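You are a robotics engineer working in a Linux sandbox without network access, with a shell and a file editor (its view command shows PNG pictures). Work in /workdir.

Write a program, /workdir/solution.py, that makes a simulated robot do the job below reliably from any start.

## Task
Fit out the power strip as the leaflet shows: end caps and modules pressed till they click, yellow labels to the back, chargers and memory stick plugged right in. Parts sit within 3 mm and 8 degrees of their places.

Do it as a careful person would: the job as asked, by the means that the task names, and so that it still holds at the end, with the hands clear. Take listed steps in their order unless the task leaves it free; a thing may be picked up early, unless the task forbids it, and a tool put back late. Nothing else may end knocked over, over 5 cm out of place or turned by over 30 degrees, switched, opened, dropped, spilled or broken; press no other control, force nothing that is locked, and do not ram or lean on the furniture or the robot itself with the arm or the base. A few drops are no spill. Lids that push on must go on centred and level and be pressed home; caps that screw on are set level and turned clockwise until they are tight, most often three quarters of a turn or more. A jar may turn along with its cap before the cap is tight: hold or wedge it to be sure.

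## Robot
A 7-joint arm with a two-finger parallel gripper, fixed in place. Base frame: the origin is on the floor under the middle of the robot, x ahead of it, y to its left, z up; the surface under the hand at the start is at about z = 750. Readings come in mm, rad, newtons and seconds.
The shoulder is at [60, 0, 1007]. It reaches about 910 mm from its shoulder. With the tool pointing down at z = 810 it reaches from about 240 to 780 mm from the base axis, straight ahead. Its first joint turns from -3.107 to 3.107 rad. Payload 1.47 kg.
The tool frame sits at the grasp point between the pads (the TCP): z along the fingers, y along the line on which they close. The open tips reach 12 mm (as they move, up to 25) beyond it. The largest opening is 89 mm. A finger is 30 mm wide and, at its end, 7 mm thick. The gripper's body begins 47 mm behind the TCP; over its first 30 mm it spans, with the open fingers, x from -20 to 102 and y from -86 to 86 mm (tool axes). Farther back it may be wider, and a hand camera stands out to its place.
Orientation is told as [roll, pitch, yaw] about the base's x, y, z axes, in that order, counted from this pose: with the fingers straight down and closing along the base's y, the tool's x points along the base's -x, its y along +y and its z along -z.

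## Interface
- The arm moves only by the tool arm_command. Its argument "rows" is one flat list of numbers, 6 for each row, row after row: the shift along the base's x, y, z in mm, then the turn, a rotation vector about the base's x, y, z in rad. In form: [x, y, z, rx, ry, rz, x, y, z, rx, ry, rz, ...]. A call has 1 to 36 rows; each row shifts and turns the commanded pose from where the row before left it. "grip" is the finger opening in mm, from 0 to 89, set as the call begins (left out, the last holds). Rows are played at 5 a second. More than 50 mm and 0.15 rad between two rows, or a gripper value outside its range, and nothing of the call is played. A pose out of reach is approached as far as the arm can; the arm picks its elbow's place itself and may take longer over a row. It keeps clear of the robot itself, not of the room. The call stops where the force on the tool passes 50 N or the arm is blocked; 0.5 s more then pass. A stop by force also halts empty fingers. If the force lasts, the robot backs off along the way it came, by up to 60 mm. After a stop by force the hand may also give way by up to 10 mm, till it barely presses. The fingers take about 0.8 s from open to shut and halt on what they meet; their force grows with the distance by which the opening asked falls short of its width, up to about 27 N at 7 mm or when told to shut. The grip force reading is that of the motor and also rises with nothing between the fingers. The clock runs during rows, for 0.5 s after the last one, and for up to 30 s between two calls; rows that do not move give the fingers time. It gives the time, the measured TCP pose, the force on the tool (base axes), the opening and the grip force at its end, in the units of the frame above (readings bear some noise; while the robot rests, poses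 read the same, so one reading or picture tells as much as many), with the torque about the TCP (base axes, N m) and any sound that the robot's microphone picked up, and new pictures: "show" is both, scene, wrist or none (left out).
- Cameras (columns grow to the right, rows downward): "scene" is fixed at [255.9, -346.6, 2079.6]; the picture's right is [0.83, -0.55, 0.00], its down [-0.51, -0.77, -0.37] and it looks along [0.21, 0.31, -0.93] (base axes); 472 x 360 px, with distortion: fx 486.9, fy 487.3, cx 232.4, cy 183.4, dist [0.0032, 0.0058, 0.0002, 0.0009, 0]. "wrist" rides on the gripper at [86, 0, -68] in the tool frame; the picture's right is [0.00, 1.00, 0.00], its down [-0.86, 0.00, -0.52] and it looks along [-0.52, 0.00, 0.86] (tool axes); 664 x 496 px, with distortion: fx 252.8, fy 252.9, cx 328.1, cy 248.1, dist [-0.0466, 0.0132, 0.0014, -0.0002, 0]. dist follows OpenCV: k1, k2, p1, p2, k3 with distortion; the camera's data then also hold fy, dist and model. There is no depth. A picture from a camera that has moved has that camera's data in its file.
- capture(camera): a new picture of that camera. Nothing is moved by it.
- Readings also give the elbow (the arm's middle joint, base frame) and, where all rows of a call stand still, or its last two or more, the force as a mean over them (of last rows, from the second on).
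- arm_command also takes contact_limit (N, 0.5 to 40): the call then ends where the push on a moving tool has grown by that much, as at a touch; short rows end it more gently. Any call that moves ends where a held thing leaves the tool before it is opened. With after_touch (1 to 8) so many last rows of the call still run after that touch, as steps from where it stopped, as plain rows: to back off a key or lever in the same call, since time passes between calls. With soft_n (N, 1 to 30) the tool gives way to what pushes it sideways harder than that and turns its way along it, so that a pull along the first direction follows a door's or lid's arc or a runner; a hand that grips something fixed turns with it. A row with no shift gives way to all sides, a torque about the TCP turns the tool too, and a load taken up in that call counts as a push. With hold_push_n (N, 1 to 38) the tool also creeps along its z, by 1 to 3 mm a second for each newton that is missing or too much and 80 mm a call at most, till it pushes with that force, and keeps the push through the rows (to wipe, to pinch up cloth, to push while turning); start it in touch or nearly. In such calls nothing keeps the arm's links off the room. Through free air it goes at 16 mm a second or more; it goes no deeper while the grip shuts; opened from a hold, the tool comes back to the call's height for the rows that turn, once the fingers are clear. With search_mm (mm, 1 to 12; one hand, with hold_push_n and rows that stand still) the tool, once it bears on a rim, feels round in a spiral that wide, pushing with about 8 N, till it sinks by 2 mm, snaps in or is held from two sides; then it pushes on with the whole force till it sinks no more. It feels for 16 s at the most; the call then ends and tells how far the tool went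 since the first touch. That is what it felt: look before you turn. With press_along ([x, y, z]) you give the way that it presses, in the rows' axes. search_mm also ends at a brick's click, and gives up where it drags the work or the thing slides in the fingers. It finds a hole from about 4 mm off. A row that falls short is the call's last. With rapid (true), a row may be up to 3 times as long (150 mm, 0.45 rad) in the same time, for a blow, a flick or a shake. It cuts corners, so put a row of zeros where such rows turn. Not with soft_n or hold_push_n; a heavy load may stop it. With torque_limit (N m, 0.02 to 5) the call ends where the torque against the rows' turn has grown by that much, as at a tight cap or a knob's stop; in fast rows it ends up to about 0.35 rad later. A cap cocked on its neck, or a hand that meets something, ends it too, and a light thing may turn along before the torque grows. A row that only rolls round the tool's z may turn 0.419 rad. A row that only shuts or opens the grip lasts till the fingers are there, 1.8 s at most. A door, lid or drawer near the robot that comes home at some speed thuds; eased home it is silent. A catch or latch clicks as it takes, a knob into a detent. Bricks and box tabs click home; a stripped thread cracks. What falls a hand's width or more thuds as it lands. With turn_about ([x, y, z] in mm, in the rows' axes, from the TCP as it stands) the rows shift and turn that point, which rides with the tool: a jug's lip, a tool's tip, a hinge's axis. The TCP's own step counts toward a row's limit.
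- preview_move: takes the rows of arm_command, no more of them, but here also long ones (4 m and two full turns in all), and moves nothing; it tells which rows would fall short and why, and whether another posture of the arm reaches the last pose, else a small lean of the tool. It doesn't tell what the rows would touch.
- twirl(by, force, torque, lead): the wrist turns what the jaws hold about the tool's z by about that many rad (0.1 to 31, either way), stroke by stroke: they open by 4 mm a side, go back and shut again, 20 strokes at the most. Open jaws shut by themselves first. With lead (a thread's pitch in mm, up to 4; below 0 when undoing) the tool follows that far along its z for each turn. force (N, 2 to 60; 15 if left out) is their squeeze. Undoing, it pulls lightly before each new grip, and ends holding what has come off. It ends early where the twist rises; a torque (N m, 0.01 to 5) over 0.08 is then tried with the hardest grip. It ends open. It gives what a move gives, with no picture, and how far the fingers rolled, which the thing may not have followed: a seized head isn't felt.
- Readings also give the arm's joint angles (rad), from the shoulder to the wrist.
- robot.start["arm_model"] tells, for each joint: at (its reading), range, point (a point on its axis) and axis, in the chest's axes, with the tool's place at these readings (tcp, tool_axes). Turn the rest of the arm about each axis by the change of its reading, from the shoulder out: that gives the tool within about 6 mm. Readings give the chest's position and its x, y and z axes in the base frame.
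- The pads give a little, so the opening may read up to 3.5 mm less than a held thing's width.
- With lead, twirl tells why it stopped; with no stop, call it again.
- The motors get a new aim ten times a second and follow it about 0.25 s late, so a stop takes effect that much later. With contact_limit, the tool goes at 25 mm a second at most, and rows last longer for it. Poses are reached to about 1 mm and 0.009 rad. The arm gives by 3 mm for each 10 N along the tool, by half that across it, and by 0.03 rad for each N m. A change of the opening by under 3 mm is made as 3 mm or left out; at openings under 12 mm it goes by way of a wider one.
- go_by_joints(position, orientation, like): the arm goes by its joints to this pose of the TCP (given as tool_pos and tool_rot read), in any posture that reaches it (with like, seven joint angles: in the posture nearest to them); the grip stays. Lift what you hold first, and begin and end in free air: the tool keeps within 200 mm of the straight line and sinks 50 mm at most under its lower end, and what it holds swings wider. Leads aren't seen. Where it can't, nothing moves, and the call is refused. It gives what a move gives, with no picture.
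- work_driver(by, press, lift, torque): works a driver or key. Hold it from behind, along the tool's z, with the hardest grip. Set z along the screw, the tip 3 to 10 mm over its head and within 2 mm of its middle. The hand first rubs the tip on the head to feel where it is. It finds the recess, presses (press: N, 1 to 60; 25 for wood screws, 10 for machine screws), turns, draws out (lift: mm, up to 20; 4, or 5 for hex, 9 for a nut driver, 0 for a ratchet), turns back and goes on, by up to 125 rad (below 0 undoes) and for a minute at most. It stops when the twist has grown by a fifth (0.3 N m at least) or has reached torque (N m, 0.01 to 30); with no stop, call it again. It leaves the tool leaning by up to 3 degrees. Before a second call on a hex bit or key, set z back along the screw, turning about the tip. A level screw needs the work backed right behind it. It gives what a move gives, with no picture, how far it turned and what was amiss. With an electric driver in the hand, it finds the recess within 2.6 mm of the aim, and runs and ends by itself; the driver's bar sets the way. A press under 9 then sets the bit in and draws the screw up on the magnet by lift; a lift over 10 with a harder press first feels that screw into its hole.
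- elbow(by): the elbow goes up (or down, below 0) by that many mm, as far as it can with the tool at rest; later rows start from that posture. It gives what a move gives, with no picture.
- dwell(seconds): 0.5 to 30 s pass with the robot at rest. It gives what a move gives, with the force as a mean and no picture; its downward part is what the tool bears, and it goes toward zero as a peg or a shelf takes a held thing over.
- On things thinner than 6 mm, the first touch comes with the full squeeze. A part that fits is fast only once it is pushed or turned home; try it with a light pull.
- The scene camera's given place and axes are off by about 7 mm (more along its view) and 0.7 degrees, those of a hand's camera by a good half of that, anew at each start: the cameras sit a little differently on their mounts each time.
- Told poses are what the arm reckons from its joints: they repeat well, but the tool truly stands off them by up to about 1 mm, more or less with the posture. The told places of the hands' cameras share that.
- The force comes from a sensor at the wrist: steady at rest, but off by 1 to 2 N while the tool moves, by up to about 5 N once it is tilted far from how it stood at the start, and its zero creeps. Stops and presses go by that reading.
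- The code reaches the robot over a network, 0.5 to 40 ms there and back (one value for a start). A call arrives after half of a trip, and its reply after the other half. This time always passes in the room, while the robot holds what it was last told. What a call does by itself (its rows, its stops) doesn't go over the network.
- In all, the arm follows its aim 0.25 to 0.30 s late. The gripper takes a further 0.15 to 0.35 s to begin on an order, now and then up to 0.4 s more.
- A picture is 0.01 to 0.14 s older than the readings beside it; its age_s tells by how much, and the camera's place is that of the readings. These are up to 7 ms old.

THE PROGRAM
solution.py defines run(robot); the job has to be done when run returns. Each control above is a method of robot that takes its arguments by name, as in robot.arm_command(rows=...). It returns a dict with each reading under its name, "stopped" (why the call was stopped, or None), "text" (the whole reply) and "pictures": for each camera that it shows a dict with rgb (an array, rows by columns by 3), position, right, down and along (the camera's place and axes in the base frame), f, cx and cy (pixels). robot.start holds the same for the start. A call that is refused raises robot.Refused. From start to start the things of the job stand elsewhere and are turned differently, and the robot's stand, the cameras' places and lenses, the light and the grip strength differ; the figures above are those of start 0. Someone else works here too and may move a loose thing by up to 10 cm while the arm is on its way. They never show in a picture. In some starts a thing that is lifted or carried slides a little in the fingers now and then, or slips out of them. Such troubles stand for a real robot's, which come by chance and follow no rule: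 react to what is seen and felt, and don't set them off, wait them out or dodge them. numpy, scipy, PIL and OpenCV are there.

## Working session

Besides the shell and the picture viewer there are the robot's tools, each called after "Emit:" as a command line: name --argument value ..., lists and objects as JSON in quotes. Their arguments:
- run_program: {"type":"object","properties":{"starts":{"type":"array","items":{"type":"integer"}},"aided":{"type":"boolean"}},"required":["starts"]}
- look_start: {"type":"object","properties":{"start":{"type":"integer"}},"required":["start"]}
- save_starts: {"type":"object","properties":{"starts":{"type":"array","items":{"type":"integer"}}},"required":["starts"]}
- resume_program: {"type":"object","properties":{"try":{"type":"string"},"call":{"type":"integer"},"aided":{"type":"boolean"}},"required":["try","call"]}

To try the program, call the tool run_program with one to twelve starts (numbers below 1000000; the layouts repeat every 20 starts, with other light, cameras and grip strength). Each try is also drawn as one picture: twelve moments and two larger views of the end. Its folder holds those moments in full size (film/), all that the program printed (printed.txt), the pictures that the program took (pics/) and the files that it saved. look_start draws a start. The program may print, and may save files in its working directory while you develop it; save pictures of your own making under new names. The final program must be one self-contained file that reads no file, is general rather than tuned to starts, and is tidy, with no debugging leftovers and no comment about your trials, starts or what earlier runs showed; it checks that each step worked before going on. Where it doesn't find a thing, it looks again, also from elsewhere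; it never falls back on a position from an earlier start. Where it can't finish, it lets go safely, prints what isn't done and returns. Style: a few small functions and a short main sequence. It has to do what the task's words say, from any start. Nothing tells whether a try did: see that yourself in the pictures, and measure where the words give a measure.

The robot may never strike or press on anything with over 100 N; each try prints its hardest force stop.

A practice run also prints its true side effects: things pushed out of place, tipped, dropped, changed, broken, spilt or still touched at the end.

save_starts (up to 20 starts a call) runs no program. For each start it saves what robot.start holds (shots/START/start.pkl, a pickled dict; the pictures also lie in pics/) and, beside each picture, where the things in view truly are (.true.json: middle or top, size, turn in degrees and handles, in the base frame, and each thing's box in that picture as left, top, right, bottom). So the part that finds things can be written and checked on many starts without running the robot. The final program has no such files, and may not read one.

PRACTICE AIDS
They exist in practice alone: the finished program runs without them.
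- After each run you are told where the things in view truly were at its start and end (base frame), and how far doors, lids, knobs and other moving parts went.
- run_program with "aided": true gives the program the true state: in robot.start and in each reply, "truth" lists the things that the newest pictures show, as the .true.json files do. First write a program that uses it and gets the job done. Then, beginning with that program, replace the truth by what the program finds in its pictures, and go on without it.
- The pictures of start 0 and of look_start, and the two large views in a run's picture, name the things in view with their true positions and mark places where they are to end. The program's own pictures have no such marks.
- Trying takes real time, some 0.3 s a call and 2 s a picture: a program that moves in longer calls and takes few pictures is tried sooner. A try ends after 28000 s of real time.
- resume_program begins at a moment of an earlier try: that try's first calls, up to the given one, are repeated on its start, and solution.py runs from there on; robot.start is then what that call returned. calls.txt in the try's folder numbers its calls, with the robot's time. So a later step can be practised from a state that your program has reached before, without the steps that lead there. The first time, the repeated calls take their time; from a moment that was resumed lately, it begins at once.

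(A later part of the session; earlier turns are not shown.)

```bash
cd /workdir && ls src && wc -l src/* && cat src/g_steps.py
```

```text
a_head.py
b_shapes.py
c_see.py
d_hand.py
e_bench.py
f_plan.py
g_steps.py
z_dev.py
   70 src/a_head.py
  225 src/b_shapes.py
  267 src/c_see.py
  158 src/d_hand.py
  263 src/e_bench.py
  127 src/f_plan.py
  248 src/g_steps.py
   36 src/z_dev.py
 1394 total
# ---------------------------------------------------------------- the steps

def lane(bench, start, goal):
    """Corners of a way along the strip's near side, if the straight way leads far over the strip."""
    line = np.linspace(start[:3, 3], goal[:3, 3], 50)
    if bench.on_strip(line).mean() * np.linalg.norm(line[-1] - line[0]) < 50:
        return []
    ends = place(inverse(bench.strip), [line[0], line[-1], SHOULDER])
    return [place(bench.strip, [np.clip(end[0], -210, 210), 95 * np.sign(ends[2, 1]), 0]) for end in ends[:2]]


def travel(bench, goal, part=None):
    """Take the hand, and the part that it holds, to a pose, low over all that is on the way."""
    hand, points, corners = bench.hand, hand_points(round(bench.hand.opening)), []
    if part:
        points, corners = np.vstack([points, place(hand.held, part.shape.corners)]), lane(bench, hand.pose, goal)
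    relief = bench.relief(TABLE + 48, 25, part)
    height = max(pose[2, 3] - relief.room(pose, points) for pose in waypoints(hand.pose, goal, corners)) + 10
    hand.rise(height)
    hand.move(shift(Z * max(0, height - goal[2, 3])) @ goal, corners)
    if height > goal[2, 3] + 2:
        hand.move(goal, contact_limit=8)


def look_over(bench, part, tool):
    """Look at a part from above a tool pose, with the fingers out of the way."""
    relief = bench.relief(TABLE + 48, 10)
    travel(bench, shift(Z * max(50, 10 - relief.room(tool, hand_points(WIDE_OPEN)))) @ tool)
    if bench.hand.opening < WIDE_OPEN - 3:
        bench.hand.grip(WIDE_OPEN)
    bench.look_for(part)


def pick(bench, part):
    """Take a part in a grasp that suits its next goal. Returns that goal, and whether it is the seat."""
    hand = bench.hand
    grasp, goal, is_seat = plan(bench, part)
    for _ in range(3):
        expected = part.middle
        look_over(bench, part, part.pose @ grasp.tool)
        grasp, goal, is_seat = plan(bench, part)
        if np.linalg.norm(part.middle - expected) < 10:
            break
    tool = part.pose @ grasp.tool
    LOG('grasp', part.name, 'seat' if is_seat else goal[:3, 3], 'w', grasp.width, 'tcp', grasp.tool[:3, 3], 'z', grasp.tool[:3, 2], 'x', grasp.tool[:3, 0])
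    if gap(hand.pose, tool)[1] > 0.3:
        travel(bench, shift(Z * 50) @ tool)
    along_pads = Z - tool[2, 1] * tool[:3, 1]
    hand.move(shift(along_pads * (hand.pose - tool)[2, 3] / along_pads[2]) @ tool, grip=float(grasp.width + SLACK))
    if hand.nudge((tool - hand.pose)[:3, 3], contact_limit=5):
        hand.nudge(2 * Z)
    if hand.pose[2, 3] > tool[2, 3] + 6:
        tips = [finger.corners[1::2] for finger in finger_blocks(hand.opening)[::3]]
        part.snags += ([Solid(place(hand.pose, tip)) for tip in tips],)
        raise Trouble('the fingers met something beside it')
    part.earlier = bench.views
    hand.grip(0)
    if not -3.5 < hand.opening - grasp.width < 2:
        raise Trouble('the fingers missed it')
    hand.held = shift((tool - hand.pose)[:3, 3] @ tool[:3, :3] * [1, 0, 1]) @ inverse(grasp.tool)
    if is_seat:
        twin = inverse(goal) @ bench.seat(part)
        part.pose, hand.held = part.pose @ twin, hand.held @ twin
    hand.nudge(25 * Z, contact_limit=25)
    return goal, is_seat


def measure_grip(hand, part, swivels=(0,)):
    """See how the part sits in the fingers, as it may slide and swivel there. Returns the view."""
    view, found = hand.look(), []
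    axes, pads = view.tool[:3, :3], place(view.tool, 18 * Z)
    leeway = np.kron(np.eye(2), axes) @ np.diag([1, 0.5, 3, 0.005, 0.02 if part.plug else 0.04, 0.005])
    for swivel, slide in product(swivels, (0, 3, 6, 9)):
        guess = nudged(view.tool @ hand.held, np.r_[-Z * slide, axes[:, 1] * swivel], pads)
        pose = fit(part.shape, guess, [view], leeway, (4, 3, 2, 2))
        found.append((likeness(part.shape, pose, view) - 0.01 * slide - 0.5 * abs(swivel), pose))
    score, pose = best(found)
    LOG('held', part.name, score, ERR(part, pose), 'moved', (inverse(view.tool) @ pose - hand.held)[:3, 3], np.degrees(rotation_of(inverse(view.tool) @ pose @ inverse(hand.held))))
    if score > 0.25:
        hand.held = inverse(view.tool) @ pose
    view.mask_hand(Solid(place(hand.held, part.shape.corners)))
    return view


def bring(bench, part, pose):
    travel(bench, pose @ inverse(bench.hand.held), part)


def let_go(hand, part):
    part.pose, hand.held = hand.pose @ hand.held, None
    hand.grip(hand.opening + SLACK)
    hand.nudge(45 * Z)


def set_down(bench, part, pose):
    """Set the held part on the table or a tray, or a plug back into its holder."""
    hand, into_holder = bench.hand, part.plug and pose[2, 2] > 0.9
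    bring(bench, part, shift(35 * Z) @ pose)
    measure_grip(hand, part)
    hand.move(shift(Z * (28 if into_holder else 8)) @ pose @ inverse(hand.held), contact_limit=8)
    if into_holder:
        hand.feel_in(9, 5)
    else:
        hand.nudge(-16 * Z, contact_limit=3)
        hand.ease()
    let_go(hand, part)


def line_up(bench, part, swivels):
    """Hold the part a little over its mouth, by sight."""
    hand = bench.hand
    for _ in range(3):
        bring(bench, part, bench.seat(part, 68))
        bench.track_strip(measure_grip(hand, part, swivels))
        if np.linalg.norm((hand.pose @ hand.held - bench.seat(part))[:2, 3]) < 8:
            break
    for height in (66, part.mouth + 9):
        hand.move(bench.seat(part, height) @ inverse(hand.held), contact_limit=8)


def held_height(bench):
    return (bench.hand.pose @ bench.hand.held - bench.strip)[2, 3]


def room_below(bench, part):
    """How far the hand can sink before the fingers meet the strip."""
    return bench.relief(TABLE, 1, part).room(bench.hand.pose, hand_points(round(bench.hand.opening)))


def insert(bench, part):
    """Lead the held part into its place, press it as far as the fingers can follow, and let go."""
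    hand = bench.hand
    for attempt in range(4):
        line_up(bench, part, (0, 0.12, -0.12) if attempt else (0,))
        clicks = hand.clicks
        hand.nudge(-Z * min(room_below(bench, part), part.mouth + 8 - part.seat), contact_limit=5)
        if held_height(bench) > part.mouth - 5:
            hand.feel_in(14, 3 + attempt)
            found = hand.pose @ hand.held - bench.seat(part)
            hand.move(shift(found[:3, 3]) @ bench.seat(part) @ inverse(hand.held))
        if hand.clicks == clicks and held_height(bench) < part.mouth - 2 and room_below(bench, part) > 2:
            hand.push(min(room_below(bench, part) + 2, held_height(bench) - part.seat + 6))
        part.pressed = hand.clicks > clicks
        LOG('inserted', part.name, part.pressed, 'over seat', held_height(bench) - part.seat, 'room', room_below(bench, part))
        if part.pressed or held_height(bench) < part.mouth - 8:
            return let_go(hand, part)
        hand.nudge(15 * Z)
    raise Trouble("it won't go in")


def press_home(bench, part):
    """Press on the part with the fingertips, to either side of its middle."""
    hand, corners = bench.hand, part.shape.solids[0].corners
    opening, top = max(0, np.ptp(corners[:, 0]) - 17), corners[:, 2].max()
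    tool = min((bench.seat(part) @ shift(Z * (top + tip_reach(opening))) @ turn(Z * spin) @ DOWNWARD
                for spin in (PI / 2, -PI / 2)), key=wrist_twist)
    above = (part.pose - bench.seat(part))[2, 3] + 8
    travel(bench, shift(Z * (above + 20)) @ tool)
    hand.grip(opening)
    hand.move(shift(Z * above) @ tool, contact_limit=8)
    clicks = hand.clicks
    hand.push(above + 5)
    part.pressed = hand.clicks > clicks or abs((hand.pose - tool)[2, 3]) < 2.5
    LOG('pressed', part.name, hand.clicks > clicks, 'over seat', (hand.pose - tool)[2, 3])
    part.pose = shift(Z * (hand.pose - tool)[2, 3]) @ bench.seat(part)
    hand.nudge(45 * Z)


def check_place(bench, part):
    """Look at a part that was just put into the strip."""
    bench.hand.grip(WIDE_OPEN)
    view, shape = bench.hand.look(), bench.in_sight(part, part.pose)
    guesses = [part.pose, bench.seat(part), bench.seat(part, part.seat + 4)]
    score, part.pose = best(sighting(shape, guess, view, SEATED) for guess in guesses)
    LOG('check', part.name, score, (inverse(bench.seat(part)) @ part.pose)[:3, 3], ERR(part, part.pose))
    if score < 0.3 or not bench.in_mouth(part, part.pose):
        raise Trouble('it is not seen in its place')


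def advance(bench, part):
    """Do the next thing for a part."""
    if part.pose is None:
        raise Trouble("it can't be found")
    if bench.in_mouth(part, part.pose):
        press_home(bench, part)
        return check_place(bench, part)
    part.pressed = False
    bench.hand.unwind()
    goal, is_seat = pick(bench, part)
    if is_seat:
        insert(bench, part)
        return check_place(bench, part)
    set_down(bench, part, goal)
    part.staged = True


def release(hand):
    """Lower what is still held till it rests on something, and open the fingers."""
    if hand.held is not None:
        hand.held = None
        hand.nudge(Z * (TABLE - hand.pose[2, 3]), contact_limit=3)
    if 5 < hand.opening < WIDE_OPEN - 3:
        hand.grip(hand.opening + 6)


def free_hand(bench, part):
    """After trouble, put back what is still held, unless it already sticks in its place."""
    hand = bench.hand
    hand.ease()
    if hand.held is not None:
        if bench.in_mouth(part, hand.pose @ hand.held):
            return let_go(hand, part)
        with suppress(Trouble):
            hand.unwind()
            return set_down(bench, part, part.pose)
    release(hand)


def fit_part(bench, part):
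    """Work on a part till it is home. After any trouble, look everything over again."""
    lost = any(other.pose is None for other in bench.loose)
    for _ in range(20):
        try:
            if lost:
                free_hand(bench, part)
                bench.survey()
                lost = False
            advance(bench, part)
            if part.pressed and bench.in_mouth(part, part.pose):
                return bench.add_to_strip(part)
        except Trouble as trouble:
            print(f'{part.name}: {trouble}; looking again')
            LOG('TROUBLE', trouble)
            lost = True
    raise Trouble(f'the {part.name} is not home after many tries')


def run(robot):
    bench = Bench(Hand(robot))
    try:
        for part in bench.parts:
            fit_part(bench, part)
        print('The strip is fitted out.')
    except (Trouble, robot.Refused) as trouble:
        print(f'Stopped: {trouble}. Not done:', ', '.join(part.name for part in bench.loose))
    with suppress(Trouble, robot.Refused):
        release(bench.hand)
        bench.hand.rise(1000)
```

```bash
cd /workdir && cat src/d_hand.py; sed -n 225,275p runs/034_start244/calls.txt | tr '\n' ';'; python -c "
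from PIL import Image
n=['230','232','240','260','262','272']
ims=[Image.open(f'runs/034_start244/pics/{k}_wrist.png').convert('RGB') for k in n]
W=Image.new('RGB',(664*3,496*2))
for i,m in enumerate(ims): W.paste(m,(664*(i%3),496*(i//3)))
W.save('/tmp/seq244.png')
"
```

```text
# ---------------------------------------------------------------- the arm

SHOULDER = np.array([60, 0, 1007])
WIDE_OPEN = 89
FULL_FORCE = 33


def bearing(point):
    return np.arctan2(point[1], point[0] - SHOULDER[0])


def polar(angle, radius, height):
    return np.array([SHOULDER[0] + radius * np.cos(angle), radius * np.sin(angle), height])


def course(pose):
    """Place, tilt and yaw of a tool pose; the yaw is counted so that it never crosses the wrist's stop."""
    axis = np.cross(-Z, pose[:3, 2])
    tilt = unit(axis) * np.arctan2(np.linalg.norm(axis), -pose[2, 2])
    level, angle = turn(-tilt) @ pose, bearing(pose[:3, 3])
    return np.r_[pose[:3, 3], tilt, angle + (np.arctan2(-level[1, 0], -level[0, 0]) - angle) % (2 * PI)]


def waypoints(start, goal, corners=()):
    """Poses one row apart, on a way that passes over the corners."""
    ends = course(start), course(goal)
    change, line = ends[1] - ends[0], np.array([point[:2] for point in (ends[0], *corners, ends[1])])
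    run = np.r_[0, np.linalg.norm(np.diff(line, axis=0), axis=1).cumsum()]
    count = max(np.hypot(run[-1], change[2]) / 45, (np.linalg.norm(change[3:6]) + abs(change[6])) / 0.14)
    steps = np.linspace(*ends, int(count) + 2)
    steps[:, :2] = np.transpose([np.interp(np.linspace(0, run[-1], len(steps)), run, axis) for axis in line.T])
    return [shift(step[:3]) @ turn(step[3:6]) @ turn(Z * step[6]) @ DOWNWARD for step in steps]


def wrist_twist(pose):
    return abs(course(pose)[6] - bearing(pose[:3, 3]) - PI)


def reachable(pose):
    """Whether the arm gets to this tool pose, and a little above it."""
    wrist = place(pose, -247 * Z) - SHOULDER + [[0, 0, 0], [0, 0, 80]]
    along = wrist @ pose[:3, 2]
    across = np.linalg.norm(np.cross(wrist, pose[:3, 2]), axis=1)
    out, pointing = (pose[:3, 3] - SHOULDER)[:2], pose[:2, 2]
    nearest = np.interp(np.linalg.norm(pointing) * np.sign(pointing @ out), (0, 0.5, 0.77, 0.87, 0.94),
                        (230, 270, 345, 390, 450))
    return np.hypot(along, across - 76).max() < 648 and np.linalg.norm(out) > nearest and wrist_twist(pose) < 2.65


def camera_at(point, yaw, pitch):
    """The tool pose that puts the wrist camera at this point."""
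    return shift(point) @ turn(Z * yaw) @ turn(Y * pitch) @ DOWNWARD @ shift([-86, 0, 68])


class Hand:
    """The arm with its gripper and camera."""

    def __init__(self, robot):
        self.robot, self.reading = robot, robot.start
        self.mount = np.zeros(6)    # how far the camera truly sits off its told place
        self.held = None            # a held part's pose in the tool frame
        self.clicks = 0

    @property
    def pose(self):
        return tool_pose(self.reading)

    @property
    def force(self):
        return np.array(self.reading['wrist_force'])

    @property
    def opening(self):
        return self.reading['opening']

    def play(self, rows, **options):
        """Play rows and come to rest. True if a touch stopped them."""
        flat, opening = [float(value) for value in np.r_[np.ravel(rows), np.zeros(6)]], self.opening
        self.reading = self.robot.arm_command(rows=flat, **options)
        clicked, stopped = 'snap' in self.reading['text'], self.reading['stopped'] or ''
        self.clicks += clicked
        if self.held is not None and (self.opening < opening - 4 or 'left the tool' in stopped):
            self.held = None
            raise Trouble('it slipped out of the fingers')
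        touched = 'as much as was asked' in stopped
        if stopped and not (touched or clicked or 'left the tool' in stopped or 'search_mm' in options):
            raise Trouble(stopped)
        return touched

    def nudge(self, step, **options):
        count = int(np.linalg.norm(step) / 40) + 1
        return self.play([np.r_[step / count, 0, 0, 0]] * count, **options)

    def move(self, goal, corners=(), **options):
        poses = waypoints(self.pose, goal, corners)
        rows = [np.r_[b[:3, 3] - a[:3, 3], rotation_of(b @ inverse(a))] for a, b in zip(poses, poses[1:])]
        for done in range(0, len(rows), 35):
            if self.play(rows[done:done + 35], **options):
                raise Trouble('the hand met something on its way')
        distance, angle = gap(self.pose, goal)
        if distance > 8 or angle > 0.06:
            raise Trouble('the arm fell short of a pose')

    def grip(self, opening):
        self.play(np.zeros((3, 6)), grip=float(min(opening, WIDE_OPEN)))

    def rise(self, height):
        if height > self.pose[2, 3] + 2:
            self.nudge(Z * (height - self.pose[2, 3]))

    def go_home(self):
        """Bring the arm to its plain posture, over the middle of the table."""
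        self.rise(1030)
        with suppress(self.robot.Refused):
            self.reading = self.robot.go_by_joints(position=[430, 0, 1030], orientation=[0, 0, PI],
                                                   like=[0, 0, 0, 2, 0, 1.2, 0])

    def unwind(self):
        """The same, if the elbow or the wrist has swung far round."""
        joints = self.reading['joint angles']
        if abs(joints[2]) > 1 or abs(joints[4]) > 1.3:
            self.go_home()

    def look(self):
        return View(self.robot.capture(camera='wrist')['pictures']['wrist'], self.reading, self.mount)

    def look_from(self, pose):
        self.move(pose)
        return self.look()

    def feel_in(self, force, width):
        """Sink till something bears, feel round for the way in, and push with that force."""
        self.play(np.zeros((2, 6)), hold_push_n=force, search_mm=width, press_along=[0, 0, -1])
        self.ease()

    def push(self, travel):
        """Push down till a click, till the full force moves nothing more, or for that far.

        Sideways force is relieved as it grows.
        """
        floor, clicks = self.pose[2, 3] - travel, self.clicks
        if self.force[2] < 3:
            self.nudge(-Z * travel, contact_limit=5)
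        for _ in range(40):
            height, borne = self.pose[2, 3], self.force[2]
            if self.clicks > clicks or height < floor + 1:
                break
            self.nudge(np.r_[self.force[:2] / 10, -np.clip((FULL_FORCE + 2 - borne) / 2, 0, 3)])
            if min(borne, self.force[2]) > FULL_FORCE and height - self.pose[2, 3] < 0.15:
                break
        self.ease()

    def ease(self):
        for _ in range(3):
            if np.linalg.norm(self.force) > 4:
                self.nudge(self.force / [10, 10, 2])


225 400.3 s arm_command;226 401.5 s arm_command;227 403.4 s arm_command;228 403.5 s capture;229 408.5 s arm_command;230 408.6 s capture;231 410.9 s arm_command;232 413.6 s arm_command;233 414.6 s arm_command;234 416.3 s arm_command;235 418.5 s arm_command;236 419.8 s go_by_joints;237 421.7 s arm_command;238 423.9 s arm_command;239 423.9 s capture;240 425.6 s arm_command;241 425.6 s capture;242 427.2 s arm_command;243 427.3 s capture;244 428.9 s arm_command;245 428.9 s capture;246 430.5 s arm_command;247 430.5 s capture;248 433.6 s arm_command;249 433.7 s capture;250 436.7 s arm_command;251 436.7 s capture;252 439.7 s arm_command;253 439.7 s capture;254 472.5 s arm_command;255 472.5 s capture;256 474.4 s arm_command;257 477.2 s arm_command;258 478.9 s arm_command;259 480.7 s arm_command;260 481.6 s arm_command;261 483.8 s arm_command;262 485.4 s arm_command;263 485.5 s capture;264 487.3 s arm_command;265 488.6 s arm_command;266 490.5 s arm_command;267 491.7 s arm_command;268 494.9 s arm_command;269 496.0 s arm_command;270 498.0 s arm_command;271 498.0 s capture;272 500.3 s arm_command;273 503.0 s arm_command;274 504.7 s arm_command;275 506.5 s arm_command;
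```

View /tmp/seq244.png

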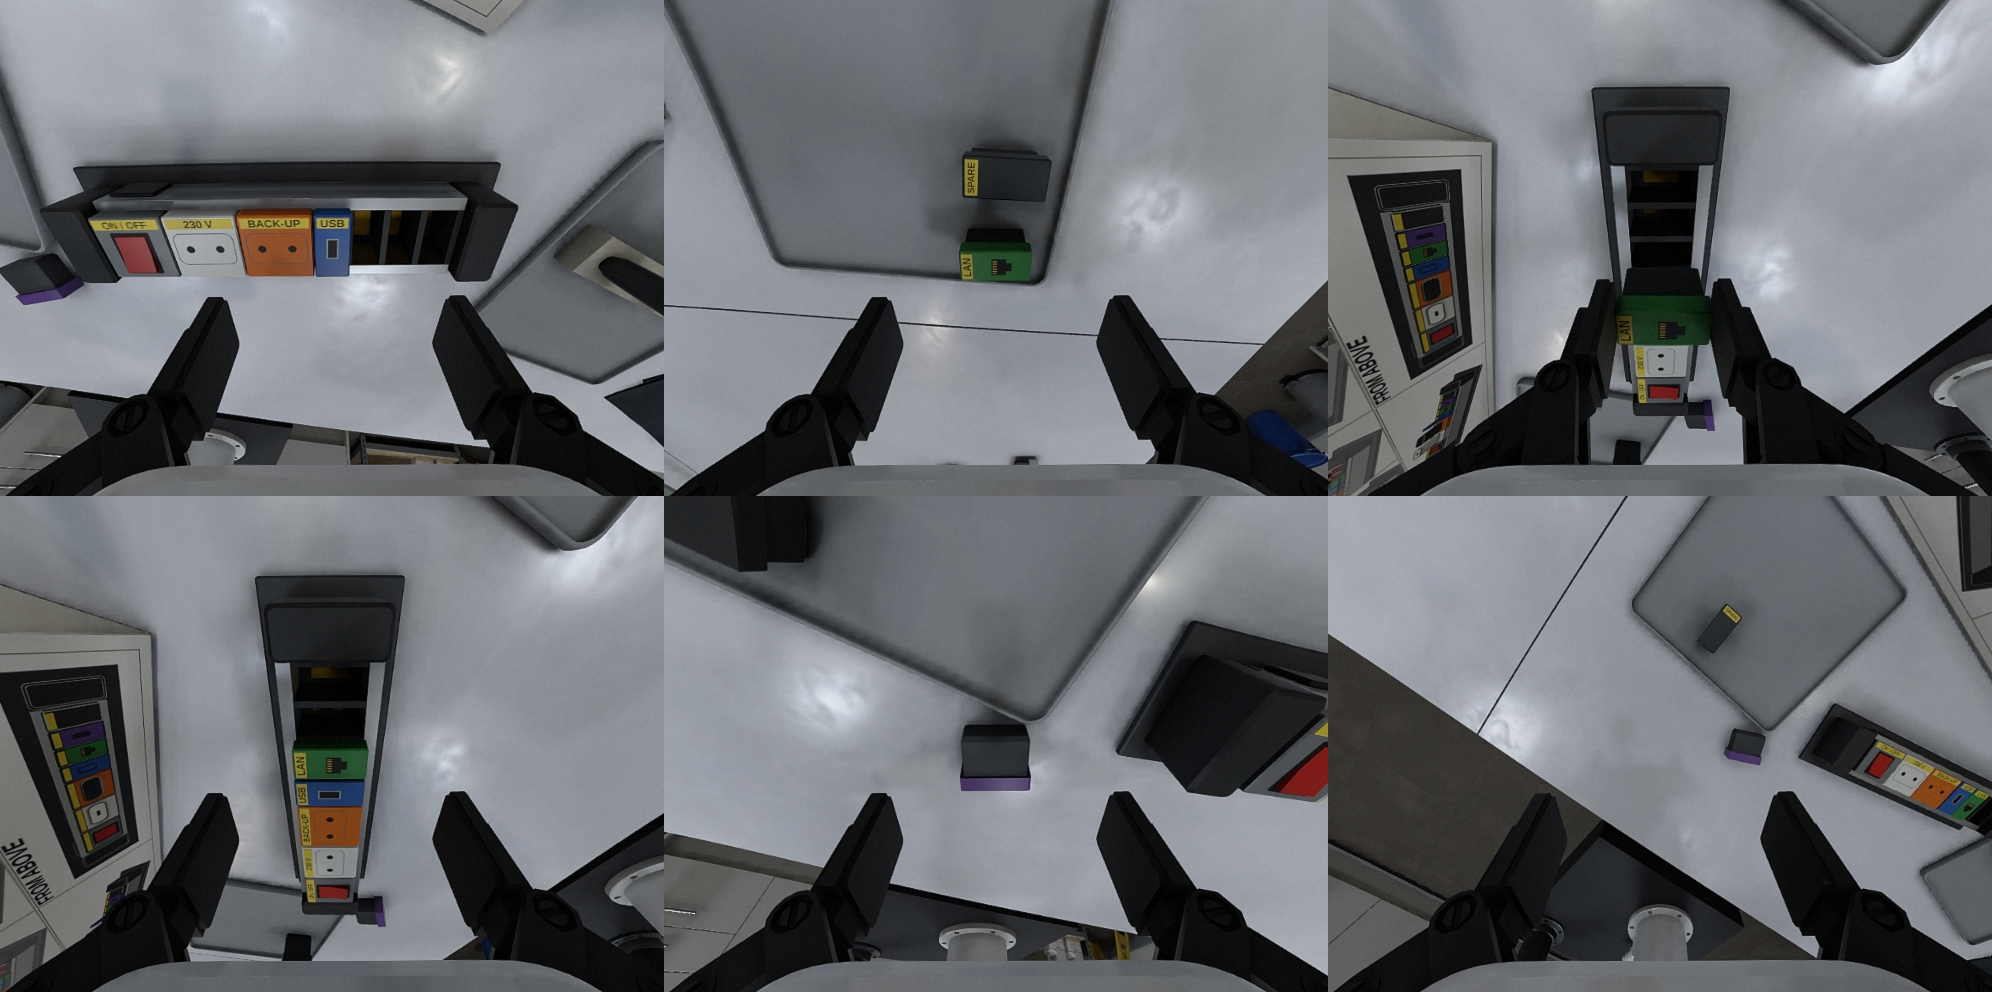

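```bash
cd /workdir && sed -n 150,212p runs/034_start244/calls.txt | tr '\n' ';'; python -c "
from PIL import Image
n=['173','180','203','211','216','218']
ims=[Image.open(f'runs/034_start244/pics/{k}_wrist.png').convert('RGB') for k in n]
W=Image.new('RGB',(664*3,496*2))
for i,m in enumerate(ims): W.paste(m,(664*(i%3),496*(i//3)))
W.save('/tmp/seq244b.png')
"
```

```text
150 279.9 s arm_command;151 281.7 s arm_command;152 282.6 s arm_command;153 286.6 s arm_command;154 286.6 s capture;155 287.7 s arm_command;156 289.9 s arm_command;157 291.6 s arm_command;158 292.6 s arm_command;159 293.6 s arm_command;160 294.5 s arm_command;161 295.5 s arm_command;162 296.4 s arm_command;163 297.4 s arm_command;164 298.3 s arm_command;165 299.3 s arm_command;166 300.2 s arm_command;167 301.2 s arm_command;168 302.3 s arm_command;169 304.0 s arm_command;170 305.2 s arm_command;171 306.9 s arm_command;172 308.8 s go_by_joints;173 310.9 s arm_command;174 313.2 s arm_command;175 313.3 s capture;176 315.1 s arm_command;177 315.1 s capture;178 316.9 s arm_command;179 316.9 s capture;180 318.8 s arm_command;181 318.9 s capture;182 320.6 s arm_command;183 320.7 s capture;184 323.4 s arm_command;185 323.4 s capture;186 326.4 s arm_command;187 326.5 s capture;188 329.4 s arm_command;189 329.5 s capture;190 352.0 s arm_command;191 354.1 s arm_command;192 355.7 s arm_command;193 356.9 s arm_command;194 357.9 s arm_command;195 358.8 s arm_command;196 359.8 s arm_command;197 360.7 s arm_command;198 361.9 s arm_command;199 364.2 s arm_command;200 364.2 s capture;201 369.6 s arm_command;202 369.7 s capture;203 371.7 s arm_command;204 374.4 s arm_command;205 376.2 s arm_command;206 377.9 s arm_command;207 378.9 s arm_command;208 382.6 s arm_command;209 382.7 s capture;210 383.8 s arm_command;211 385.1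 s arm_command;212 387.0 s arm_command;
```

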